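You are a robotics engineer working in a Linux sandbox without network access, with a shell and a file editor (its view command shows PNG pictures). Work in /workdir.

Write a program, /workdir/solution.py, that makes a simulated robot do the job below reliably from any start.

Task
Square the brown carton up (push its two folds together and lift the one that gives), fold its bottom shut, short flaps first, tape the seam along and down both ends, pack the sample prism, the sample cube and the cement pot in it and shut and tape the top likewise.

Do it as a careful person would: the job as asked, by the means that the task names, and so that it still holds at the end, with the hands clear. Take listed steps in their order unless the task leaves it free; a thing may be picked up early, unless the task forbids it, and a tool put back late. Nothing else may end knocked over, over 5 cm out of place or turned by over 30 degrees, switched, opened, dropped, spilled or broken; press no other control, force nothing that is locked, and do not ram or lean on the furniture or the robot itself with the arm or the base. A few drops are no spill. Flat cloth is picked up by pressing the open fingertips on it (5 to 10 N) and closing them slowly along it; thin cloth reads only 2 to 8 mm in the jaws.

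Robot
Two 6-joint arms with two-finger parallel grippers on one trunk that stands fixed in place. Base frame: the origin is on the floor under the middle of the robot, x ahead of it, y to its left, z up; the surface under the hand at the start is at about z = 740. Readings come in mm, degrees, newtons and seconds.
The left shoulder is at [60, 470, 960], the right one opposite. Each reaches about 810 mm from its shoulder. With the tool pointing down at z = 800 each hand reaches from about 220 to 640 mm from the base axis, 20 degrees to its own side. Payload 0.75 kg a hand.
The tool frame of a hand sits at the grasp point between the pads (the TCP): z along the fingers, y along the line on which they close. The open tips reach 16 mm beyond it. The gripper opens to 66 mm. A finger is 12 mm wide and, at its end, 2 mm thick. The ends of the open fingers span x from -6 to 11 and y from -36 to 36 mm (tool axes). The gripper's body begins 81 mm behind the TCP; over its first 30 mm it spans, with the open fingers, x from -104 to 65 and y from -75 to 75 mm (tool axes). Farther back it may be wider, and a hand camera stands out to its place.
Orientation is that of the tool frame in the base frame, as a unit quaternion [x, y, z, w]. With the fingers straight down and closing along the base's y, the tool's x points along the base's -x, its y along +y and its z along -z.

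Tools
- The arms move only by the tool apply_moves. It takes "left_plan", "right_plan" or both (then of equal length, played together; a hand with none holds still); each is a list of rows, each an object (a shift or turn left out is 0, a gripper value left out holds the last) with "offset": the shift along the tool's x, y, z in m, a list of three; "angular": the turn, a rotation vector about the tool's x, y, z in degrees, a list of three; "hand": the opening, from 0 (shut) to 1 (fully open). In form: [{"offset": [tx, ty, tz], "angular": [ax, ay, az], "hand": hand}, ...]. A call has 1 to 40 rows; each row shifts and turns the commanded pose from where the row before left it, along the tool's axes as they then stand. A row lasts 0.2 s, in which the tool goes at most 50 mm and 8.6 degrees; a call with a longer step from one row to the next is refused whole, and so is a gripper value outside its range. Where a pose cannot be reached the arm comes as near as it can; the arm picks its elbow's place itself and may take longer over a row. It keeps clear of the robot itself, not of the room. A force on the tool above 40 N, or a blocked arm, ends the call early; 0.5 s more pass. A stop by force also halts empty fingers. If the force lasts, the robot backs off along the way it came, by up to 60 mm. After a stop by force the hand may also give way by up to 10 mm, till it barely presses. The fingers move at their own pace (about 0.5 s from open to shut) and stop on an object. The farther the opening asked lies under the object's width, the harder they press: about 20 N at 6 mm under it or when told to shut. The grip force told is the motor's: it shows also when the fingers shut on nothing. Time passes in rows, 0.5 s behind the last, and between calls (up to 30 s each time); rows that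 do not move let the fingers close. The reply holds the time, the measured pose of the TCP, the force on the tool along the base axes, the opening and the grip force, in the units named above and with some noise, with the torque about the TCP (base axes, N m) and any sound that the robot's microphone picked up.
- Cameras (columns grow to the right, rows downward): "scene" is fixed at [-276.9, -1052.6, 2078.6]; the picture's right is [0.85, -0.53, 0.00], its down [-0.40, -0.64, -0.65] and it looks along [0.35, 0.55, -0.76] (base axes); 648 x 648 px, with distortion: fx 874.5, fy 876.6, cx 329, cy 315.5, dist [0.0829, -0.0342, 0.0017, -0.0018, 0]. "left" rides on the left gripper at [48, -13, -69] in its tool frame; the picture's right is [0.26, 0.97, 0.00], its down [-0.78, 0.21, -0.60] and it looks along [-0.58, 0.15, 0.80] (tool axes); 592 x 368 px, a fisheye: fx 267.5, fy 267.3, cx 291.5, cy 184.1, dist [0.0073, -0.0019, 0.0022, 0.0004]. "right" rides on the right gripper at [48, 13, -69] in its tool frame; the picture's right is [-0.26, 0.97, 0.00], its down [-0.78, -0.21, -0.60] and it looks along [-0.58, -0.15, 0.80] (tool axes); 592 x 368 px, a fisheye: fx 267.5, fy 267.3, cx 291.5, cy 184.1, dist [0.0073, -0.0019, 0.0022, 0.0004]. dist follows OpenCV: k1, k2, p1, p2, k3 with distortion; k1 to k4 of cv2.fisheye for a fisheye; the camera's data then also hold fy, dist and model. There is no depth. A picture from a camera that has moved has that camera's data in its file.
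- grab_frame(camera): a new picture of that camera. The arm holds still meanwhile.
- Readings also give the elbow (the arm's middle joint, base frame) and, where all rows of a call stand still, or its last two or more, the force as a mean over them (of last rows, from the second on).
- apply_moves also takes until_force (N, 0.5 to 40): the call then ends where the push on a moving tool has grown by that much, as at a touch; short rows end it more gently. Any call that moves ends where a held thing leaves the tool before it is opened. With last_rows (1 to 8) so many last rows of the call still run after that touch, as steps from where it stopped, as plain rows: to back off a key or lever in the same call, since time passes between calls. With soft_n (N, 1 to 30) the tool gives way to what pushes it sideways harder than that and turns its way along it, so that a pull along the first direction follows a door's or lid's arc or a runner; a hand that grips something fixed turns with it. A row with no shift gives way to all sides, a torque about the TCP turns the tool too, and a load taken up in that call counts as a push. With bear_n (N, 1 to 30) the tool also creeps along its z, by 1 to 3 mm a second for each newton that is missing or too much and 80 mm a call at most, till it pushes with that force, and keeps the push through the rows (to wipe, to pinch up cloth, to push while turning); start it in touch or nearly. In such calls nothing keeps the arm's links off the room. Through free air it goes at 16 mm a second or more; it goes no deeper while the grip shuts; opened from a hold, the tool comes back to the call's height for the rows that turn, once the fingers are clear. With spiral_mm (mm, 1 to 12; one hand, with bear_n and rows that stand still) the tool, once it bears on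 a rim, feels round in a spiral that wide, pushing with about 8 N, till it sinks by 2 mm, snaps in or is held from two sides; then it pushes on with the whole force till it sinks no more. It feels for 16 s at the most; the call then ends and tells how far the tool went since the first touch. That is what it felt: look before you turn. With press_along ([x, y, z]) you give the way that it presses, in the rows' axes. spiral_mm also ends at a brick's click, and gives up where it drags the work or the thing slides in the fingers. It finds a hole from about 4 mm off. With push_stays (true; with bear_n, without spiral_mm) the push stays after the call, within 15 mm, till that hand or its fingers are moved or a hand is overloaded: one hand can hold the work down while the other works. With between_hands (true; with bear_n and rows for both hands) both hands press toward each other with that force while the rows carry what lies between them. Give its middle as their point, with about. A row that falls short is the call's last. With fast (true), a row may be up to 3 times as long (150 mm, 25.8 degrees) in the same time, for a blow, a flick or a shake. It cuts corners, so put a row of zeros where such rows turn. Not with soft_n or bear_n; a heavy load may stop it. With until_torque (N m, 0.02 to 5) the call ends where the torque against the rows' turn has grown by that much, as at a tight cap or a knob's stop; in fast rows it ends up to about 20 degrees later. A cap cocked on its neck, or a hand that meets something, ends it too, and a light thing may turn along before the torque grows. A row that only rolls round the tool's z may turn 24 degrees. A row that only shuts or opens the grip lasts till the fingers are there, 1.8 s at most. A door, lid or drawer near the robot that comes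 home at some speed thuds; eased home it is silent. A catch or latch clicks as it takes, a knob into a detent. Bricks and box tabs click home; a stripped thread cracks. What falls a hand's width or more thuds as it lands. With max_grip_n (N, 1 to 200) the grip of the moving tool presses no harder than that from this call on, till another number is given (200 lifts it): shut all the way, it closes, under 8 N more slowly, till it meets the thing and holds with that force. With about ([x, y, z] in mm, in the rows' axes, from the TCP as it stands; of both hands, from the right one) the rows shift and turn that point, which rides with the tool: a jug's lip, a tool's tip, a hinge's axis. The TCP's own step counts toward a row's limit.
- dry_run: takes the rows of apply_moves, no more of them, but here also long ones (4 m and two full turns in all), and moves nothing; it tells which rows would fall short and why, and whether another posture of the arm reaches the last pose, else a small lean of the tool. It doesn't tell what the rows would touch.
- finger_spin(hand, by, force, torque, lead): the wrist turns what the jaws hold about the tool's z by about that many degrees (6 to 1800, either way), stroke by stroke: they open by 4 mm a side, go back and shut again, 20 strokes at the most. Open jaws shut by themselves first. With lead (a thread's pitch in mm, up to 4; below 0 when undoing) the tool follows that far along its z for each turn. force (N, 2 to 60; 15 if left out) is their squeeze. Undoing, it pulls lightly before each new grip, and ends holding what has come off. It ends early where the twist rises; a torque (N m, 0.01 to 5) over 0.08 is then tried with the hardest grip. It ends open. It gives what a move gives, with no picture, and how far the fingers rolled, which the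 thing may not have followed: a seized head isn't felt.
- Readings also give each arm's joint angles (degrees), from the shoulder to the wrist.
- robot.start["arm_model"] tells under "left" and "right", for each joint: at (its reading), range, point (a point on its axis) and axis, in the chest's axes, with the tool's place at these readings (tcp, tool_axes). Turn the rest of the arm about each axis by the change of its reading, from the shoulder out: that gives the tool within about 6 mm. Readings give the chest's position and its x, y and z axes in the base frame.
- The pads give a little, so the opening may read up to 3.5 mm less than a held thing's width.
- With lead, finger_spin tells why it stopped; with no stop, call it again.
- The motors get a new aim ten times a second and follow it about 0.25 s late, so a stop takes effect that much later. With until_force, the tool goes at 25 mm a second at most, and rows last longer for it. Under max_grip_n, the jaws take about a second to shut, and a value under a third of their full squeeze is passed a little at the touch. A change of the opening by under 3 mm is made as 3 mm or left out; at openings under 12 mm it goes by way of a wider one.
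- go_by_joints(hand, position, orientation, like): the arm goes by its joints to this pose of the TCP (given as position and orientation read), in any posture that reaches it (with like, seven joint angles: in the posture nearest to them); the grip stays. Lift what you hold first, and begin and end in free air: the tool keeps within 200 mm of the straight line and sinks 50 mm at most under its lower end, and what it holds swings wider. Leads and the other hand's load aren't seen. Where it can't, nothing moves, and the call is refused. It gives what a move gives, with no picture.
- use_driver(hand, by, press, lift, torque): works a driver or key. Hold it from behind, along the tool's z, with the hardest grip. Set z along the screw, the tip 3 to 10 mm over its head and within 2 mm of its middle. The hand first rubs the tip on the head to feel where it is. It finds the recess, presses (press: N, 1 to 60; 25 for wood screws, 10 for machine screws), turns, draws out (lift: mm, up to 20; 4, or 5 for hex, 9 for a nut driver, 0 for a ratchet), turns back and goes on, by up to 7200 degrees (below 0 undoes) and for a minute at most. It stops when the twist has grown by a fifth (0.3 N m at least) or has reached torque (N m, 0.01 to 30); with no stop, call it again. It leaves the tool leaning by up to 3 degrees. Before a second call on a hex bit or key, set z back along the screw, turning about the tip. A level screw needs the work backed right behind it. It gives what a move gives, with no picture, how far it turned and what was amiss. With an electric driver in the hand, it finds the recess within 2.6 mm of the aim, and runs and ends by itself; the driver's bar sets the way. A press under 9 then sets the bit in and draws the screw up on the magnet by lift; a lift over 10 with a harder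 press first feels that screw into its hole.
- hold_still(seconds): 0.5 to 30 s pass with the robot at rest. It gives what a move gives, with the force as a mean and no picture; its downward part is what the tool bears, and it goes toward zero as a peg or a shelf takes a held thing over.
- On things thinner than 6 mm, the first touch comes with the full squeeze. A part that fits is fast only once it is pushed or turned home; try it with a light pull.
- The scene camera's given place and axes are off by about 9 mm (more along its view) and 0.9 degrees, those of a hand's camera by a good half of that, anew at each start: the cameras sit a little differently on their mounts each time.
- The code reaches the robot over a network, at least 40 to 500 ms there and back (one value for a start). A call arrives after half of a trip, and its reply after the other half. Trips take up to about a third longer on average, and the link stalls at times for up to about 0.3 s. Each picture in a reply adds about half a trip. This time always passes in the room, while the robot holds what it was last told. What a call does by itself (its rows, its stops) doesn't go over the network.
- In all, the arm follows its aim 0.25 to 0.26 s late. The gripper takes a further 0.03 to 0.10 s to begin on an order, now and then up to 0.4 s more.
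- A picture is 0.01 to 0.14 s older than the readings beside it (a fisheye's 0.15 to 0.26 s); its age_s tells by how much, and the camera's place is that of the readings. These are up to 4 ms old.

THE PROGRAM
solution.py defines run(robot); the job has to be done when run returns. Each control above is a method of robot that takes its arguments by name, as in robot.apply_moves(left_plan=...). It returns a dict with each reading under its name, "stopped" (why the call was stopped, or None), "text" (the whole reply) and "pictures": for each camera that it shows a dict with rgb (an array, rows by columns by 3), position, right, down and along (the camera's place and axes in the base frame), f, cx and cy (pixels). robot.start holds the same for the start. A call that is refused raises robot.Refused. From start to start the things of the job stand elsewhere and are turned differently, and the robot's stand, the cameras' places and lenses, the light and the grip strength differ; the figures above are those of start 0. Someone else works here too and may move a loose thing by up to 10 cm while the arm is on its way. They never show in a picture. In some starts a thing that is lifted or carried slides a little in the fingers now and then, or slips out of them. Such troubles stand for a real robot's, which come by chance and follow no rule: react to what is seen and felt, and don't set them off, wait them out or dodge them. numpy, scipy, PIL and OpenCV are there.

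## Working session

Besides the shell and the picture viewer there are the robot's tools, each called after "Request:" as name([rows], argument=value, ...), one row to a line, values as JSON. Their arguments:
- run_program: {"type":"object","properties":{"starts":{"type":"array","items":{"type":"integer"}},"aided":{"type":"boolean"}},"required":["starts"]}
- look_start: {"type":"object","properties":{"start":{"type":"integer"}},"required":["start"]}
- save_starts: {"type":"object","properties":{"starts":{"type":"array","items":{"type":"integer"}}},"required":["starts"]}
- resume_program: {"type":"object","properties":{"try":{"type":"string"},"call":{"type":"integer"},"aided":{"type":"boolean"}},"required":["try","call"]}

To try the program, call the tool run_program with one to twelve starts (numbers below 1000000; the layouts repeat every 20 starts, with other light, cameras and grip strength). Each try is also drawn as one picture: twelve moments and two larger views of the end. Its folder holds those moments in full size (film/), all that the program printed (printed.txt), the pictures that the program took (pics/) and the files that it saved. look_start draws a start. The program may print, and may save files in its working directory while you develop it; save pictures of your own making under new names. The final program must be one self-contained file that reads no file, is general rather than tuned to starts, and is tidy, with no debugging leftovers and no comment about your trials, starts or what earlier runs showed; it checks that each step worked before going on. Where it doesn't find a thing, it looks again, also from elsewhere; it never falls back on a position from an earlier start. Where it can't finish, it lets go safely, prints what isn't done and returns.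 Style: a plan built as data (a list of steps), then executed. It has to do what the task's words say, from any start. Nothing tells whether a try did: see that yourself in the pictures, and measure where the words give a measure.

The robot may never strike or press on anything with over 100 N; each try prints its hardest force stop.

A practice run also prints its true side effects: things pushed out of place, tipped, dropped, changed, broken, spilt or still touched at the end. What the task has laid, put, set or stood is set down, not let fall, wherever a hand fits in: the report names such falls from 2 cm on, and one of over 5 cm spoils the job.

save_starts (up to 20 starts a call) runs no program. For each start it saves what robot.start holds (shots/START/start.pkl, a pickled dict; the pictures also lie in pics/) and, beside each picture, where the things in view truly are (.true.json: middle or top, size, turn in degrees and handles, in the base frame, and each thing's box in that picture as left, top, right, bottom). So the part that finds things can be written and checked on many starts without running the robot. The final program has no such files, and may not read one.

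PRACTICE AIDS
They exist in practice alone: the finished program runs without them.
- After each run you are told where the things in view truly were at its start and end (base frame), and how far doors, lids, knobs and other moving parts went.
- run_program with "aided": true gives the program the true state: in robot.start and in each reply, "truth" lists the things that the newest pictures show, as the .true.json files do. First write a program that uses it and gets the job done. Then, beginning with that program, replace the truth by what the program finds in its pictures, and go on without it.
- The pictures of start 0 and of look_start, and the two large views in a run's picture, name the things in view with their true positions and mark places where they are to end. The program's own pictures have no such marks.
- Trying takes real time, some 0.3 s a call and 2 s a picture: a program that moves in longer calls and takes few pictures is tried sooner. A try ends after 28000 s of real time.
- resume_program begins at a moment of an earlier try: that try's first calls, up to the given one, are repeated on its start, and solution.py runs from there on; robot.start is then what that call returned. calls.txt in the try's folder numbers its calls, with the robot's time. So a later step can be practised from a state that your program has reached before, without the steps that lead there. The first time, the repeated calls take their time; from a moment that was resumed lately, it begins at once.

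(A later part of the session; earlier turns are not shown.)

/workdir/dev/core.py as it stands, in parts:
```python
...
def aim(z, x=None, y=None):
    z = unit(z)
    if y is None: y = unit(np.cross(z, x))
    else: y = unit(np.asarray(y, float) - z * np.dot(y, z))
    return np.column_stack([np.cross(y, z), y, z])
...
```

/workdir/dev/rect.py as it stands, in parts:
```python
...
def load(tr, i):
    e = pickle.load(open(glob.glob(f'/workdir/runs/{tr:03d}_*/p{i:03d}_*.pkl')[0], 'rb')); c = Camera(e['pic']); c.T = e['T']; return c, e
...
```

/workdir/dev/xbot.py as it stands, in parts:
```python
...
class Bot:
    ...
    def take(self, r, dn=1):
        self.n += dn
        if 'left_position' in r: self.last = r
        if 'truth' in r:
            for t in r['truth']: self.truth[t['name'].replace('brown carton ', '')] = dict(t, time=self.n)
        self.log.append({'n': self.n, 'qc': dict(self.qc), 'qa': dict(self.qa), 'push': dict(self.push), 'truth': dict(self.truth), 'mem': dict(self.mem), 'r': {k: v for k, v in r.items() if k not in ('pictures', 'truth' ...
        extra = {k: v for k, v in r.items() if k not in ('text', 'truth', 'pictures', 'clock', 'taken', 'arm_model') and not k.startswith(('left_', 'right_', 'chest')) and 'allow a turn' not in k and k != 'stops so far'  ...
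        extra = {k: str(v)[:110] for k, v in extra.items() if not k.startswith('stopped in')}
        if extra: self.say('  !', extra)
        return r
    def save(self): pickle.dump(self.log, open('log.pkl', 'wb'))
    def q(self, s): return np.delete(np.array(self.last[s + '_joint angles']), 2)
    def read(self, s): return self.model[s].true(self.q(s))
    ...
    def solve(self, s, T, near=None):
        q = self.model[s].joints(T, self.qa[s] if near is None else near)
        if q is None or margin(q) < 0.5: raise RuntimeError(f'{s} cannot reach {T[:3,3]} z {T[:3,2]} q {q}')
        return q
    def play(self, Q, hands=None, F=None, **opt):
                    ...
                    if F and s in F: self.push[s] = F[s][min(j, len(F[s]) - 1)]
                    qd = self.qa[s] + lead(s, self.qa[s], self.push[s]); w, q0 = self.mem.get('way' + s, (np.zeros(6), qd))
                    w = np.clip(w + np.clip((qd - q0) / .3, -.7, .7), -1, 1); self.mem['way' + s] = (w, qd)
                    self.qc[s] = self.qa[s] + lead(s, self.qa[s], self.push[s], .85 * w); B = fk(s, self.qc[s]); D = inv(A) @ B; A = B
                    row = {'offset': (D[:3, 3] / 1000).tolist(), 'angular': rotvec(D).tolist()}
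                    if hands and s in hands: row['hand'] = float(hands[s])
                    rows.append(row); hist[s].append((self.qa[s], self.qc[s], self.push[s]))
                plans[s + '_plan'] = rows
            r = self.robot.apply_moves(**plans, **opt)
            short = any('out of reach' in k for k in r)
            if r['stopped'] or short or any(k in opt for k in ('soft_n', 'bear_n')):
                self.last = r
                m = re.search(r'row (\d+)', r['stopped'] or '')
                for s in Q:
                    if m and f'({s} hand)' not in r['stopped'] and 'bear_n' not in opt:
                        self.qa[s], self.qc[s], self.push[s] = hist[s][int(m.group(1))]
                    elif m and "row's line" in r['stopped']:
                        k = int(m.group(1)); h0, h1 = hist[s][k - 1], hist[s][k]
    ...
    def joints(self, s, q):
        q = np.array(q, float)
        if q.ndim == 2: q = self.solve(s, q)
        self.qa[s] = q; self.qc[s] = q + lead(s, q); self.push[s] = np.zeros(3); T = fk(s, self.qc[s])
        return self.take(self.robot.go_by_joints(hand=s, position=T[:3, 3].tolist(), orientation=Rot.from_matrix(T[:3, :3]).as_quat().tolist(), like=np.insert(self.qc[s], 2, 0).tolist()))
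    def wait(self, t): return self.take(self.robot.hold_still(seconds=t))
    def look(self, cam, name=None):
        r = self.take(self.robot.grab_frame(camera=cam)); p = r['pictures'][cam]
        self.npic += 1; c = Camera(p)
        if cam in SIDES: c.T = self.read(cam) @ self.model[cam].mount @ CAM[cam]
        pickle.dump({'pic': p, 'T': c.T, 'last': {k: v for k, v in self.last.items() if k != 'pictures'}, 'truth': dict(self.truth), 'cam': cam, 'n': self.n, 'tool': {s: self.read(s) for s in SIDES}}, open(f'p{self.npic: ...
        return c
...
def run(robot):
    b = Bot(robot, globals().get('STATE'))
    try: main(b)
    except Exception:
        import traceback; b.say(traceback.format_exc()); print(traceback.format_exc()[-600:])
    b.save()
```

```bash
mkdir -p /workdir/src && cd /workdir/src && cat > a_head.py <<'E'
"""Erects a carton, tapes its bottom, packs three goods in it, then shuts and tapes its top.

The job is the list PLAN at the end of this file; run() works through it. Lengths are in mm,
angles in degrees, forces in N; a pose is a 4 x 4 matrix, in the base frame unless said otherwise.
"""
import itertools
from collections import namedtuple

import cv2
import numpy as np
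from scipy import ndimage
from scipy.spatial.transform import Rotation

TABLE = 740.0
X, Y, Z = np.eye(3)
NONE = np.zeros(3)


class Trouble(Exception):
    """A step did not go as meant."""


# ------------------------------------------------------------------------------------ geometry

def vec(*values):
    return np.array(values, float)


def norm(v):
    return np.linalg.norm(v, axis=-1)


def unit(v):
    v = np.asarray(v, float)
    return v / np.maximum(norm(v), 1e-9)[..., None]


def sind(angle):
    return np.sin(np.radians(angle))


def cosd(angle):
    return np.cos(np.radians(angle))


def atand(y, x):
    return np.degrees(np.arctan2(y, x))


def wrap(angle, period=360):
    return (angle + period / 2) % period - period / 2


def heading(angle):
    return vec(cosd(angle), sind(angle), 0)


def from_rotvec(v):
    return Rotation.from_rotvec(np.radians(v)).as_matrix()


def rotvec(T):
    return np.degrees(Rotation.from_matrix(T[..., :3, :3]).as_rotvec())


def rot(axis, angle):
    return from_rotvec(unit(axis) * angle)


def spin(axis, angles):
    """Rotations about a coordinate axis (0, 1 or 2) for an array of angles."""
    c, s = cosd(angles), sind(angles)
    i, j = (axis + 1) % 3, (axis + 2) % 3
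    R = np.zeros(np.shape(angles) + (3, 3))
    R[..., axis, axis] = 1
    R[..., i, i], R[..., j, j], R[..., i, j], R[..., j, i] = c, c, -s, s
    return R


def pose(place=NONE, R=np.eye(3)):
    place = np.asarray(place, float)
    T = np.zeros(np.broadcast_shapes(place.shape[:-1], R.shape[:-2]) + (4, 4))
    T[..., :3, :3], T[..., :3, 3], T[..., 3, 3] = R, place, 1
    return T


def level(x, y, z, yaw):
    return pose((x, y, z), spin(2, yaw))


def yaw_of(T):
    return atand(T[1, 0], T[0, 0])


def small(x):
    """The pose for three shifts and a rotation vector."""
    return pose(x[..., :3], from_rotvec(x[..., 3:6]))


def inv(T):
    R = np.swapaxes(T[..., :3, :3], -1, -2)
    return pose(-(R @ T[..., :3, 3:])[..., 0], R)


def apply(T, points):
    """Points through one pose, or rows of points through each of many poses."""
    points = np.asarray(points, float)
    if T.ndim == 2:
        return points @ T[:3, :3].T + T[:3, 3]
    return points @ np.swapaxes(T[..., :3, :3], -1, -2) + T[..., None, :3, 3]


def shifted(T, by):
    return pose(T[:3, 3] + by, T[:3, :3])


def turned(T, axis, angle, about):
    R = rot(axis, angle)
    return pose(about + R @ (T[:3, 3] - about), R @ T[:3, :3])


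def blend(A, B, t):
    return pose(A[:3, 3] + t * (B[:3, 3] - A[:3, 3]), A[:3, :3] @ from_rotvec(t * rotvec(inv(A) @ B)))


def gap(A, B):
    """Distance and angle between poses."""
    return norm(A[..., :3, 3] - B[..., :3, 3]), norm(rotvec(inv(A) @ B))


def grid(*ranges):
    return np.array(list(itertools.product(*ranges)), float)


def span(half, step):
    n = int(round(half / step))
    return np.arange(-n, n + 1) * step


def box_distance(T, half, points):
    """How far points lie outside a box (negative inside)."""
    d = np.abs(apply(inv(T), points)) - half
    return norm(np.maximum(d, 0)) + np.minimum(d.max(-1), 0)


def robust_fit(residuals, x, sigma, scale, rounds=3):
    """Gauss-Newton steps on Cauchy-weighted residuals, with each x held near 0 by its sigma."""
    for _ in range(rounds):
        r = residuals(x)
        J = np.column_stack([(residuals(x + 0.01 * e) - r) / 0.01 for e in np.eye(len(x))])
        w = 1 / (scale ** 2 + r ** 2)
        x = x - np.linalg.solve(J.T * w @ J + np.diag(sigma ** -2.0), J.T @ (w * r) + x / sigma ** 2)
    return x


E
cat > b_arm.py <<'E'
# ---------------------------------------------------------------------------------------- arms

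SIDES = ("left", "right")
SIGN = {"left": -1, "right": 1}
UPPER_ARM, UPPER_BEND, FOREARM, HAND = 305.9, 11.25, 300.0, 199.7
REACH = 594.0                                           # of the wrist, from the shoulder
LIMITS = np.array([[-175, 175], [-104, 70], [2, 178], [-175, 175], [-105, 126], [-175, 175]], float)
HOME = vec(0, -20, 90, 0, 100, 0)
STIFFNESS = np.radians([60, 240, 200, 60, 125, 22])     # N m a degree
SAG = vec(0, 0.18, 0.11, 0.68, 0.26, 2.0)               # degrees a N m of the arm's own weight
FRICTION = vec(0.12, 0.12, 0.15, 0.13, 0.14, 0.18)      # degrees
LOADED_FRICTION = vec(0, 0.097, 0.056, 0, 0.25, 0)      # degrees a N m
# Spread of an arm's errors: six joint zeros, its stand's pose, its camera's pose.
ERROR_SPREAD = vec(2, 2, 2, 5, 2, 2, 4, 4, 4, 0.5, 0.5, 0.5, 4, 4, 4, 0.5, 0.5, 0.5)
FINGERTIP = vec(2.5, 0, 16)
# Balls (x, y, z, radius) that cover a finger, from its pad outward, and the rest of the hand.
FINGER_BALLS = np.array([(2, 2, 11, 7), (2, 5, 0, 9), (2, 9, -14, 12), (0, 14, -32, 16), (0, 20, -56, 21)], float)
HAND_BALLS = np.array([(0, 52, -102, 25), (0, -52, -102, 25), (0, 0, -108, 32), (-80, 0, -102, 28),
                       (-45, 0, -125, 26), (48, 0, -88, 24), (0, 0, -152, 38), (0, 0, -200, 38)], float)
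PLATFORM = (pose((-120, 0, 720)), vec(300, 640, 138))
TABLE_TOP = (pose((500, 0, TABLE - 200)), vec(1000, 1500, 200))


def shoulder(side):
    return vec(60, -470 * SIGN[side], 960)


def chain(side, q):
    """Tool pose, elbow, wrist and joint axes for joint angles (one set or rows of them)."""
    s = SIGN[side]
    waist = spin(2, s * q[..., 0])
    fore = waist @ spin(1, q[..., 1] + q[..., 2])
    rolled = fore @ spin(2, s * q[..., 3])
    tool = rolled @ spin(1, q[..., 4]) @ spin(2, s * q[..., 5])
    elbow = shoulder(side) + UPPER_ARM * (waist @ spin(1, q[..., 1] + UPPER_BEND))[..., 2]
    wrist = elbow + FOREARM * fore[..., 2]
    axes = [s * waist[..., 2], waist[..., 1], waist[..., 1], s * fore[..., 2], rolled[..., 1], s * tool[..., 2]]
    return pose(wrist + HAND * tool[..., 2], tool), elbow, wrist, np.stack(axes, -2)


def forward(side, q):
    return chain(side, q)[0]


def inverse(side, T, wrist_up):
    """Joint angles for tool poses, with the wrist bent down or up; NaN where out of reach."""
    s, k = SIGN[side], -1 if wrist_up else 1
    w = T[..., :3, 3] - HAND * T[..., :3, 2] - shoulder(side)
    d = np.where((norm(w) > 60) & (norm(w) < UPPER_ARM + FOREARM - 1), norm(w), np.nan)
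    waist, line = atand(w[..., 1], w[..., 0]), atand(norm(w[..., :2]), w[..., 2])
    upper = line - np.degrees(np.arccos((UPPER_ARM ** 2 + d * d - FOREARM ** 2) / (2 * UPPER_ARM * d)))
    fore = line + np.degrees(np.arccos((FOREARM ** 2 + d * d - UPPER_ARM ** 2) / (2 * FOREARM * d)))
    M = np.swapaxes(spin(2, waist) @ spin(1, fore), -1, -2) @ T[..., :3, :3]
    return np.stack([s * waist, upper - UPPER_BEND, fore - upper + UPPER_BEND,
                     s * atand(k * M[..., 1, 2], k * M[..., 0, 2]),
                     k * np.degrees(np.arccos(np.clip(M[..., 2, 2], -1, 1))),
                     s * atand(k * M[..., 2, 1], -k * M[..., 2, 0])], -1)


def joint_margin(q):
    return np.nan_to_num(np.minimum(q - LIMITS[:, 0], LIMITS[:, 1] - q), nan=-1).min(-1)


def pointing(place, toward, down, roll=0, at=FINGERTIP):
    """The tool pose that points along a heading, dips by `down` and has its point `at` on `place`."""
    z = unit(toward) * cosd(down) - Z * sind(down)
    y = unit(np.cross(Z, toward))
    R = np.column_stack([np.cross(y, z), y, z]) @ spin(2, roll)
    return pose(place - R @ at, R)


class Arm:
    """One arm: its measured errors, how it sags and yields, and what it was last told."""

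    def __init__(self, side, reply):
        self.side = side
        self.set_errors(np.zeros(18))
        self.read(reply)
        self.contact = FINGERTIP                        # where pushes act, in the tool frame
        self.load = (0.0, NONE)                         # a held thing's weight and centre
        self.cargo = np.zeros((0, 4))                   # balls that cover a held thing
        self.let_be()

    def set_errors(self, errors):
        self.errors = errors
        self.stand = pose(shoulder(self.side)) @ small(errors[6:12]) @ pose(-shoulder(self.side))
        s = SIGN[self.side]
        along = unit((-0.577, -0.1535 * s, 0.802))
        down = unit(np.cross(along, (-0.257 * s, 0.966, 0)))
        self.mount = small(errors[12:]) @ pose((48, 12.7 * s, -70), np.column_stack([np.cross(down, along), down, along]))

    def read(self, reply):
        self.q = np.delete(np.array(reply[self.side + "_joint angles"], float), 2)
        self.width = reply[self.side + "_width"]

    def let_be(self):
        """Takes the joints as they stand for the aim."""
        self.aim, self.push, self.way = self.q.copy(), NONE, np.zeros(6)
        self.sent = self.unrubbed = self.aim + self.lead(self.aim, NONE, self.way)

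    def tool(self, q=None):
        """The true tool pose at joint readings (the present ones if none are given)."""
        return self.stand @ forward(self.side, (self.q if q is None else q) + self.errors[:6])

    @property
    def goal(self):
        return self.tool(self.aim)

    @property
    def tip(self):
        return apply(self.tool(), self.contact)

    def joints(self, T, wrist_up=False):
        return inverse(self.side, inv(self.stand) @ T, wrist_up) - self.errors[:6]

    def nearest_joints(self, T, near):
        both = near + wrap(np.array([self.joints(T, up) for up in (False, True)]) - near)
        q = both[np.argmin(np.abs(both - near).sum(1))]
        if joint_margin(q) < 0.5 or np.abs(q - near).max() > 35:
            raise Trouble(f"the {self.side} arm cannot reach {np.round(T[:3, 3])}")
        return q

    def stretch(self, T):
        return norm(T[:3, 3] - HAND * T[:3, 2] - apply(self.stand, shoulder(self.side)))

    def within_reach(self, pose_at, lean=0):
        """pose_at(angle) for the least angle, from `lean` on, that brings the wrist within reach."""
        for angle in np.arange(lean, lean + 60, 0.5):
            if self.stretch(pose_at(angle)) < REACH:
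                return pose_at(angle)
        raise Trouble(f"the {self.side} arm cannot reach that far")

    def lead(self, q, push, way):
        """How far the command must lie beyond joint angles q to hold them and to push as asked."""
        T, elbow, wrist, axes = chain(self.side, q)
        pivots = np.array([shoulder(self.side)] * 2 + [elbow] + [wrist] * 3)

        def lever(point):
            return np.cross(axes, point - pivots) / 1000

        weight = -7.55 * lever(apply(T, (-10, 0, -112)))[:, 2] - 7.36 * lever((elbow + wrist) / 2)[:, 2] * (np.arange(6) < 3)
        torque = lever(apply(T, self.contact)) @ push + lever(apply(T, self.load[1]))[:, 2] * self.load[0]
        return torque / STIFFNESS - weight * SAG + 0.85 * way * (FRICTION + LOADED_FRICTION * np.abs(weight - torque))

    def set_aim(self, q, push=NONE):
        unrubbed = q + self.lead(q, push, 0)
        self.way = np.clip(self.way + np.clip((unrubbed - self.unrubbed) / 0.3, -0.7, 0.7), -1, 1)
        self.aim, self.push, self.unrubbed, self.sent = q, push, unrubbed, q + self.lead(q, push, self.way)

    def row(self, q, push, opening):
        """Advances the aim and gives the row of apply_moves that does so."""
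        before = forward(self.side, self.sent)
        self.set_aim(q, push)
        step = inv(before) @ forward(self.side, self.sent)
        row = {"offset": (step[:3, 3] / 1000).tolist(), "angular": rotvec(step).tolist()}
        return row if opening is None else dict(row, hand=float(opening))

    def compliance(self, direction):
        """Millimetres that the contact point yields for each newton along a direction."""
        give = self.lead(self.aim, direction, 0) - self.lead(self.aim, NONE, 0)
        return (apply(self.tool(self.aim + give), self.contact) - apply(self.goal, self.contact)) @ direction

    def finger_balls(self):
        half = FINGER_BALLS + (0, self.width / 2, 0, 0)
        return np.vstack([half, half * (1, -1, 1, 1)])

    def balls(self, q, cargo=True):
        """Centres and radii of balls that cover fingers, hand, held thing and forearm at joints q."""
        local = np.vstack([self.finger_balls(), HAND_BALLS] + [self.cargo] * cargo)
        T, elbow, wrist, _ = chain(self.side, q + self.errors[:6])
        forearm = np.stack([wrist + t * (elbow - wrist) for t in (0.2, 0.4, 0.6, 0.8, 1)], -2)
        centres = np.concatenate([apply(T, local[:, :3]), forearm], -2)
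        return apply(self.stand, centres), np.r_[local[:, 3], [36] * 5]


class Rig:
    """Moves both arms, takes pictures and keeps free travel clear of the known things."""

    def __init__(self, robot):
        self.robot = robot
        self.arms = {side: Arm(side, robot.start) for side in SIDES}
        self.scene_shift = np.eye(4)
        self.obstacles = {"platform": PLATFORM, "table": TABLE_TOP}
        self.heard = []

    def call(self, control, **arguments):
        try:
            reply = getattr(self.robot, control)(**arguments)
        except self.robot.Refused as refusal:
            log('refused', control, refusal)  #dev
            raise Trouble(f"{control} was refused: {refusal}") from refusal
        record(self, control, reply)  #dev
        if "left_width" in reply:
            for arm in self.arms.values():
                arm.read(reply)
        self.heard += str(reply.get("heard") or "").replace(",", " ").split()
        return reply

    def play(self, paths, openings=None, **options):
        """Runs rows of (joint angles, push) for one arm or both."""
        count = max(map(len, paths.values()))
        for first in range(0, count, 40):
            plans = {side + "_plan": [self.arms[side].row(*path[min(i, len(path) - 1)], (openings or {}).get(side))
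                                      for i in range(first, min(count, first + 40))] for side, path in paths.items()}
            try:
                reply = self.call("apply_moves", **plans, **options)
                fault = reply["stopped"] or next((f"{key}: {reply[key]}" for key in reply if "out of reach" in key), None)
            except Trouble as refusal:
                fault = str(refusal)
            if fault:
                for side in paths:
                    self.relax(side)
                raise Trouble(fault.split(";")[0])

    def relax(self, side):
        """Commands the arm to stay where it is, so that its command is known again."""
        self.arms[side].let_be()
        try:
            self.swing(side, self.arms[side].aim)
        except Trouble:
            self.arms[side].let_be()

    def swing(self, side, q):
        arm = self.arms[side]
        before = dict(vars(arm))
        arm.set_aim(q)
        T = forward(side, arm.sent)
        try:
            reply = self.call("go_by_joints", hand=side, position=T[:3, 3].tolist(), like=np.insert(arm.sent, 2, 0).tolist(),
                              orientation=Rotation.from_matrix(T[:3, :3]).as_quat().tolist())
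        except Trouble:
            vars(arm).update(before)
            raise
        if reply["stopped"] or np.abs(arm.q - q).max() > 12:
            arm.let_be()
            raise Trouble(reply["stopped"] or f"the {side} arm took another posture")

    def move(self, speed=25, turn=5, rest=1, opening=None, **targets):
        """Straight moves through waypoints, each a pose or (pose, push); speeds are for one row."""
        legs = {side: [w if isinstance(w, tuple) else (w, NONE) for w in (way if isinstance(way, list) else [way])]
                for side, way in targets.items()}
        paths = {side: [(self.arms[side].aim, self.arms[side].push)] for side in legs}
        for k in range(max(map(len, legs.values()))):
            starts = {side: (self.arms[side].tool(path[-1][0]), path[-1][1]) for side, path in paths.items()}
            ends = {side: way[min(k, len(way) - 1)] for side, way in legs.items()}
            rows = 1
            for side in legs:
                distance, angle = gap(starts[side][0], ends[side][0])
                strain = norm(ends[side][1] - starts[side][1])
                rows = max(rows, int(np.ceil(max((distance + strain) / speed, (distance + 7 * strain) / 36, angle / turn))))
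            for side, path in paths.items():
                (A, f), (B, g) = starts[side], ends[side]
                for t in np.arange(1, rows + 1) / rows:
                    path.append((self.arms[side].nearest_joints(blend(A, B, t), path[-1][0]), f + t * (g - f)))
        self.play({side: path[1:] + path[-1:] * rest for side, path in paths.items()}, dict.fromkeys(legs, opening))

    def shift(self, side, *steps, speed=20):
        """Moves a hand by one shift after another."""
        T = self.arms[side].goal
        self.move(speed=speed, **{side: [shifted(T, by) for by in np.cumsum(steps, 0)]})

    def settle(self, side, T, push=NONE, axes=(1, 1, 1)):
        """Brings a hand in free air onto a pose by its readings; gives the trim that this took."""
        trim = NONE
        for _ in range(4):
            self.move(speed=8, rest=2, **{side: (shifted(T, trim), push)})
            miss = (T[:3, 3] - self.arms[side].tool()[:3, 3]) * axes
            if norm(miss) < 0.8 or norm(miss) > 12:
                break
            trim = trim + 0.8 * miss
        return trim

    def grip(self, side, opening, force=200):
        arm = self.arms[side]
        self.play({side: [(arm.aim, arm.push)] * (6 if force < 200 else 3)}, {side: opening}, max_grip_n=force)
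        return arm.width

    def clearance(self, side, q, ignore=()):
        """The least distance of the arm at joints q (rows of them) from the obstacles and the other arm."""
        centres, radii = self.arms[side].balls(q)
        other = self.arms[SIDES[side == "left"]]
        there, sizes = other.balls(other.q)
        room = (norm(centres[..., None, :] - there) - sizes).min(-1) - 10
        for name, box in self.obstacles.items():
            if name not in ignore:
                room = np.minimum(room, box_distance(*box, centres))
        return np.nan_to_num(room - radii, nan=-1e3).min(-1)

    def route(self, side, q):
        """Joint waypoints to q that keep clear of everything, the plainest first."""
        start = self.arms[side].aim
        need = min(18, self.clearance(side, np.array([start, q])).min() - 3)

        def raised(p, by):
            return np.maximum(p - (0, by, 0, 0, 0, 0), LIMITS[:, 0] + 5)

        lifts = (15, 30, 45)
        options = [[]] + [[raised(p, by)] for by in lifts for p in (start, q)]
        options += [[raised(start, by), raised(q, by)] for by in lifts]
        options += [[raised(start, a), HOME, raised(q, b)] for a in (0, 30) for b in (0, 30)]
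        rated = []
        for vias in options:
            stops = [start] + vias + [q]
            room = min(self.clearance(side, np.linspace(a, b, 30)).min() for a, b in zip(stops, stops[1:]))
            if room >= need:
                yield stops[1:]
            rated.append((room, stops[1:]))
        room, stops = max(rated, key=lambda r: r[0])
        if room > min(0, need - 12):
            yield stops

    def travel(self, side, goal, wrist_up=False):
        """Takes an arm through free air to joint angles or to a tool pose."""
        arm = self.arms[side]
        q = arm.joints(goal, wrist_up) if goal.ndim == 2 else goal
        if joint_margin(q) < 0.5:
            raise Trouble(f"the {side} arm cannot reach {np.round(goal[:3, 3]) if goal.ndim == 2 else 'that posture'}")
        fault = Trouble(f"no free way for the {side} arm")
        for attempt in range(3):
            stops = next(itertools.islice(self.route(side, q), attempt, None), None)
            if stops is None:
                break
            try:
                for stop in stops:
                    (self.carry if len(arm.cargo) else self.stride)(side, stop)
                return
            except Trouble as trouble:
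                fault = trouble
                if len(arm.cargo):
                    break
        raise fault

    def stride(self, side, q):
        start = self.arms[side].aim
        parts = int(np.ceil((np.abs(q - start) / vec(50, 40, 40, 100, 70, 180)).max() + 1e-6))
        for stop in np.linspace(start, q, parts + 1)[1:]:
            self.swing(side, stop)

    def carry(self, side, q):
        """Like stride, but in slow rows, for a hand that holds something."""
        start = self.arms[side].aim
        poses = forward(side, np.linspace(start, q, 21))
        distance, angle = gap(poses[:-1], poses[1:])
        rows = int(np.ceil(max(distance.max() * 20 / 25, angle.max() * 20 / 5, np.abs(q - start).max() / 8, 1)))
        self.play({side: [(p, NONE) for p in np.linspace(start, q, rows + 1)[1:]] + [(q, NONE)]})

    def go_home(self, *sides):
        for side in sides or SIDES:
            self.travel(side, HOME)

    def look(self, camera):
        """A new picture, with the camera's true pose and the parts of the robot that may hide things."""
        if camera in SIDES:
            self.call("hold_still", seconds=0.5)
        view = View(self.call("grab_frame", camera=camera)["pictures"][camera])
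        hiding = [np.column_stack(arm.balls(arm.q, cargo=False)) for arm in self.arms.values()]
        if camera in SIDES:
            arm = self.arms[camera]
            view.q, view.T = arm.q, arm.tool() @ arm.mount
            hiding[SIDES.index(camera)] = hiding[SIDES.index(camera)][:2 * len(FINGER_BALLS)]
        else:
            view.given, view.T = view.T, view.T @ self.scene_shift
        view.camera, view.hiding = camera, np.vstack(hiding)
        keep_view(self, view)  #dev
        return view

    def viewpoints(self, side, target, places, room=30):
        """Joint angles, and for each its place's number, that put the hand's camera at places, facing a target."""
        arm = self.arms[side]
        along = unit(target - places)
        right = unit(np.cross(along, Z + 0.01 * X))
        R = np.stack([right, np.cross(along, right), along], -1)[:, None] @ spin(2, np.arange(0, 360, 20)) @ spin(0, -20)
        tools = pose(places[:, None], R).reshape(-1, 4, 4) @ inv(arm.mount)
        q = np.vstack([arm.joints(tools, up) for up in (False, True)])
        index = np.tile(np.repeat(np.arange(len(places)), R.shape[1]), 2)
        fine = (joint_margin(q) > 8) & (np.abs(q[:, 4]) > 15) & (q[:, 2] > 35)
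        q, index = q[fine], index[fine]
        fine = self.clearance(side, q) > room
        return q[fine], index[fine]

    def look_at(self, side, target, wish):
        """A picture of a target from the free place nearest to the one wished."""
        places = wish + grid(span(120, 60), span(120, 60), (-30, 0, 40, 90))
        q, index = self.viewpoints(side, target, places)
        cost = norm(places[index] - wish) + np.abs(q - self.arms[side].aim) @ vec(0.3, 0.3, 0.3, 0.5, 0.5, 0.2)
        for k in np.argsort(cost)[:3]:
            try:
                self.travel(side, q[k])
                return self.look(side)
            except Trouble:
                if len(self.arms[side].cargo):
                    raise
        raise Trouble(f"the {side} hand finds no place to look from")


E
```

```text
(no output)
```

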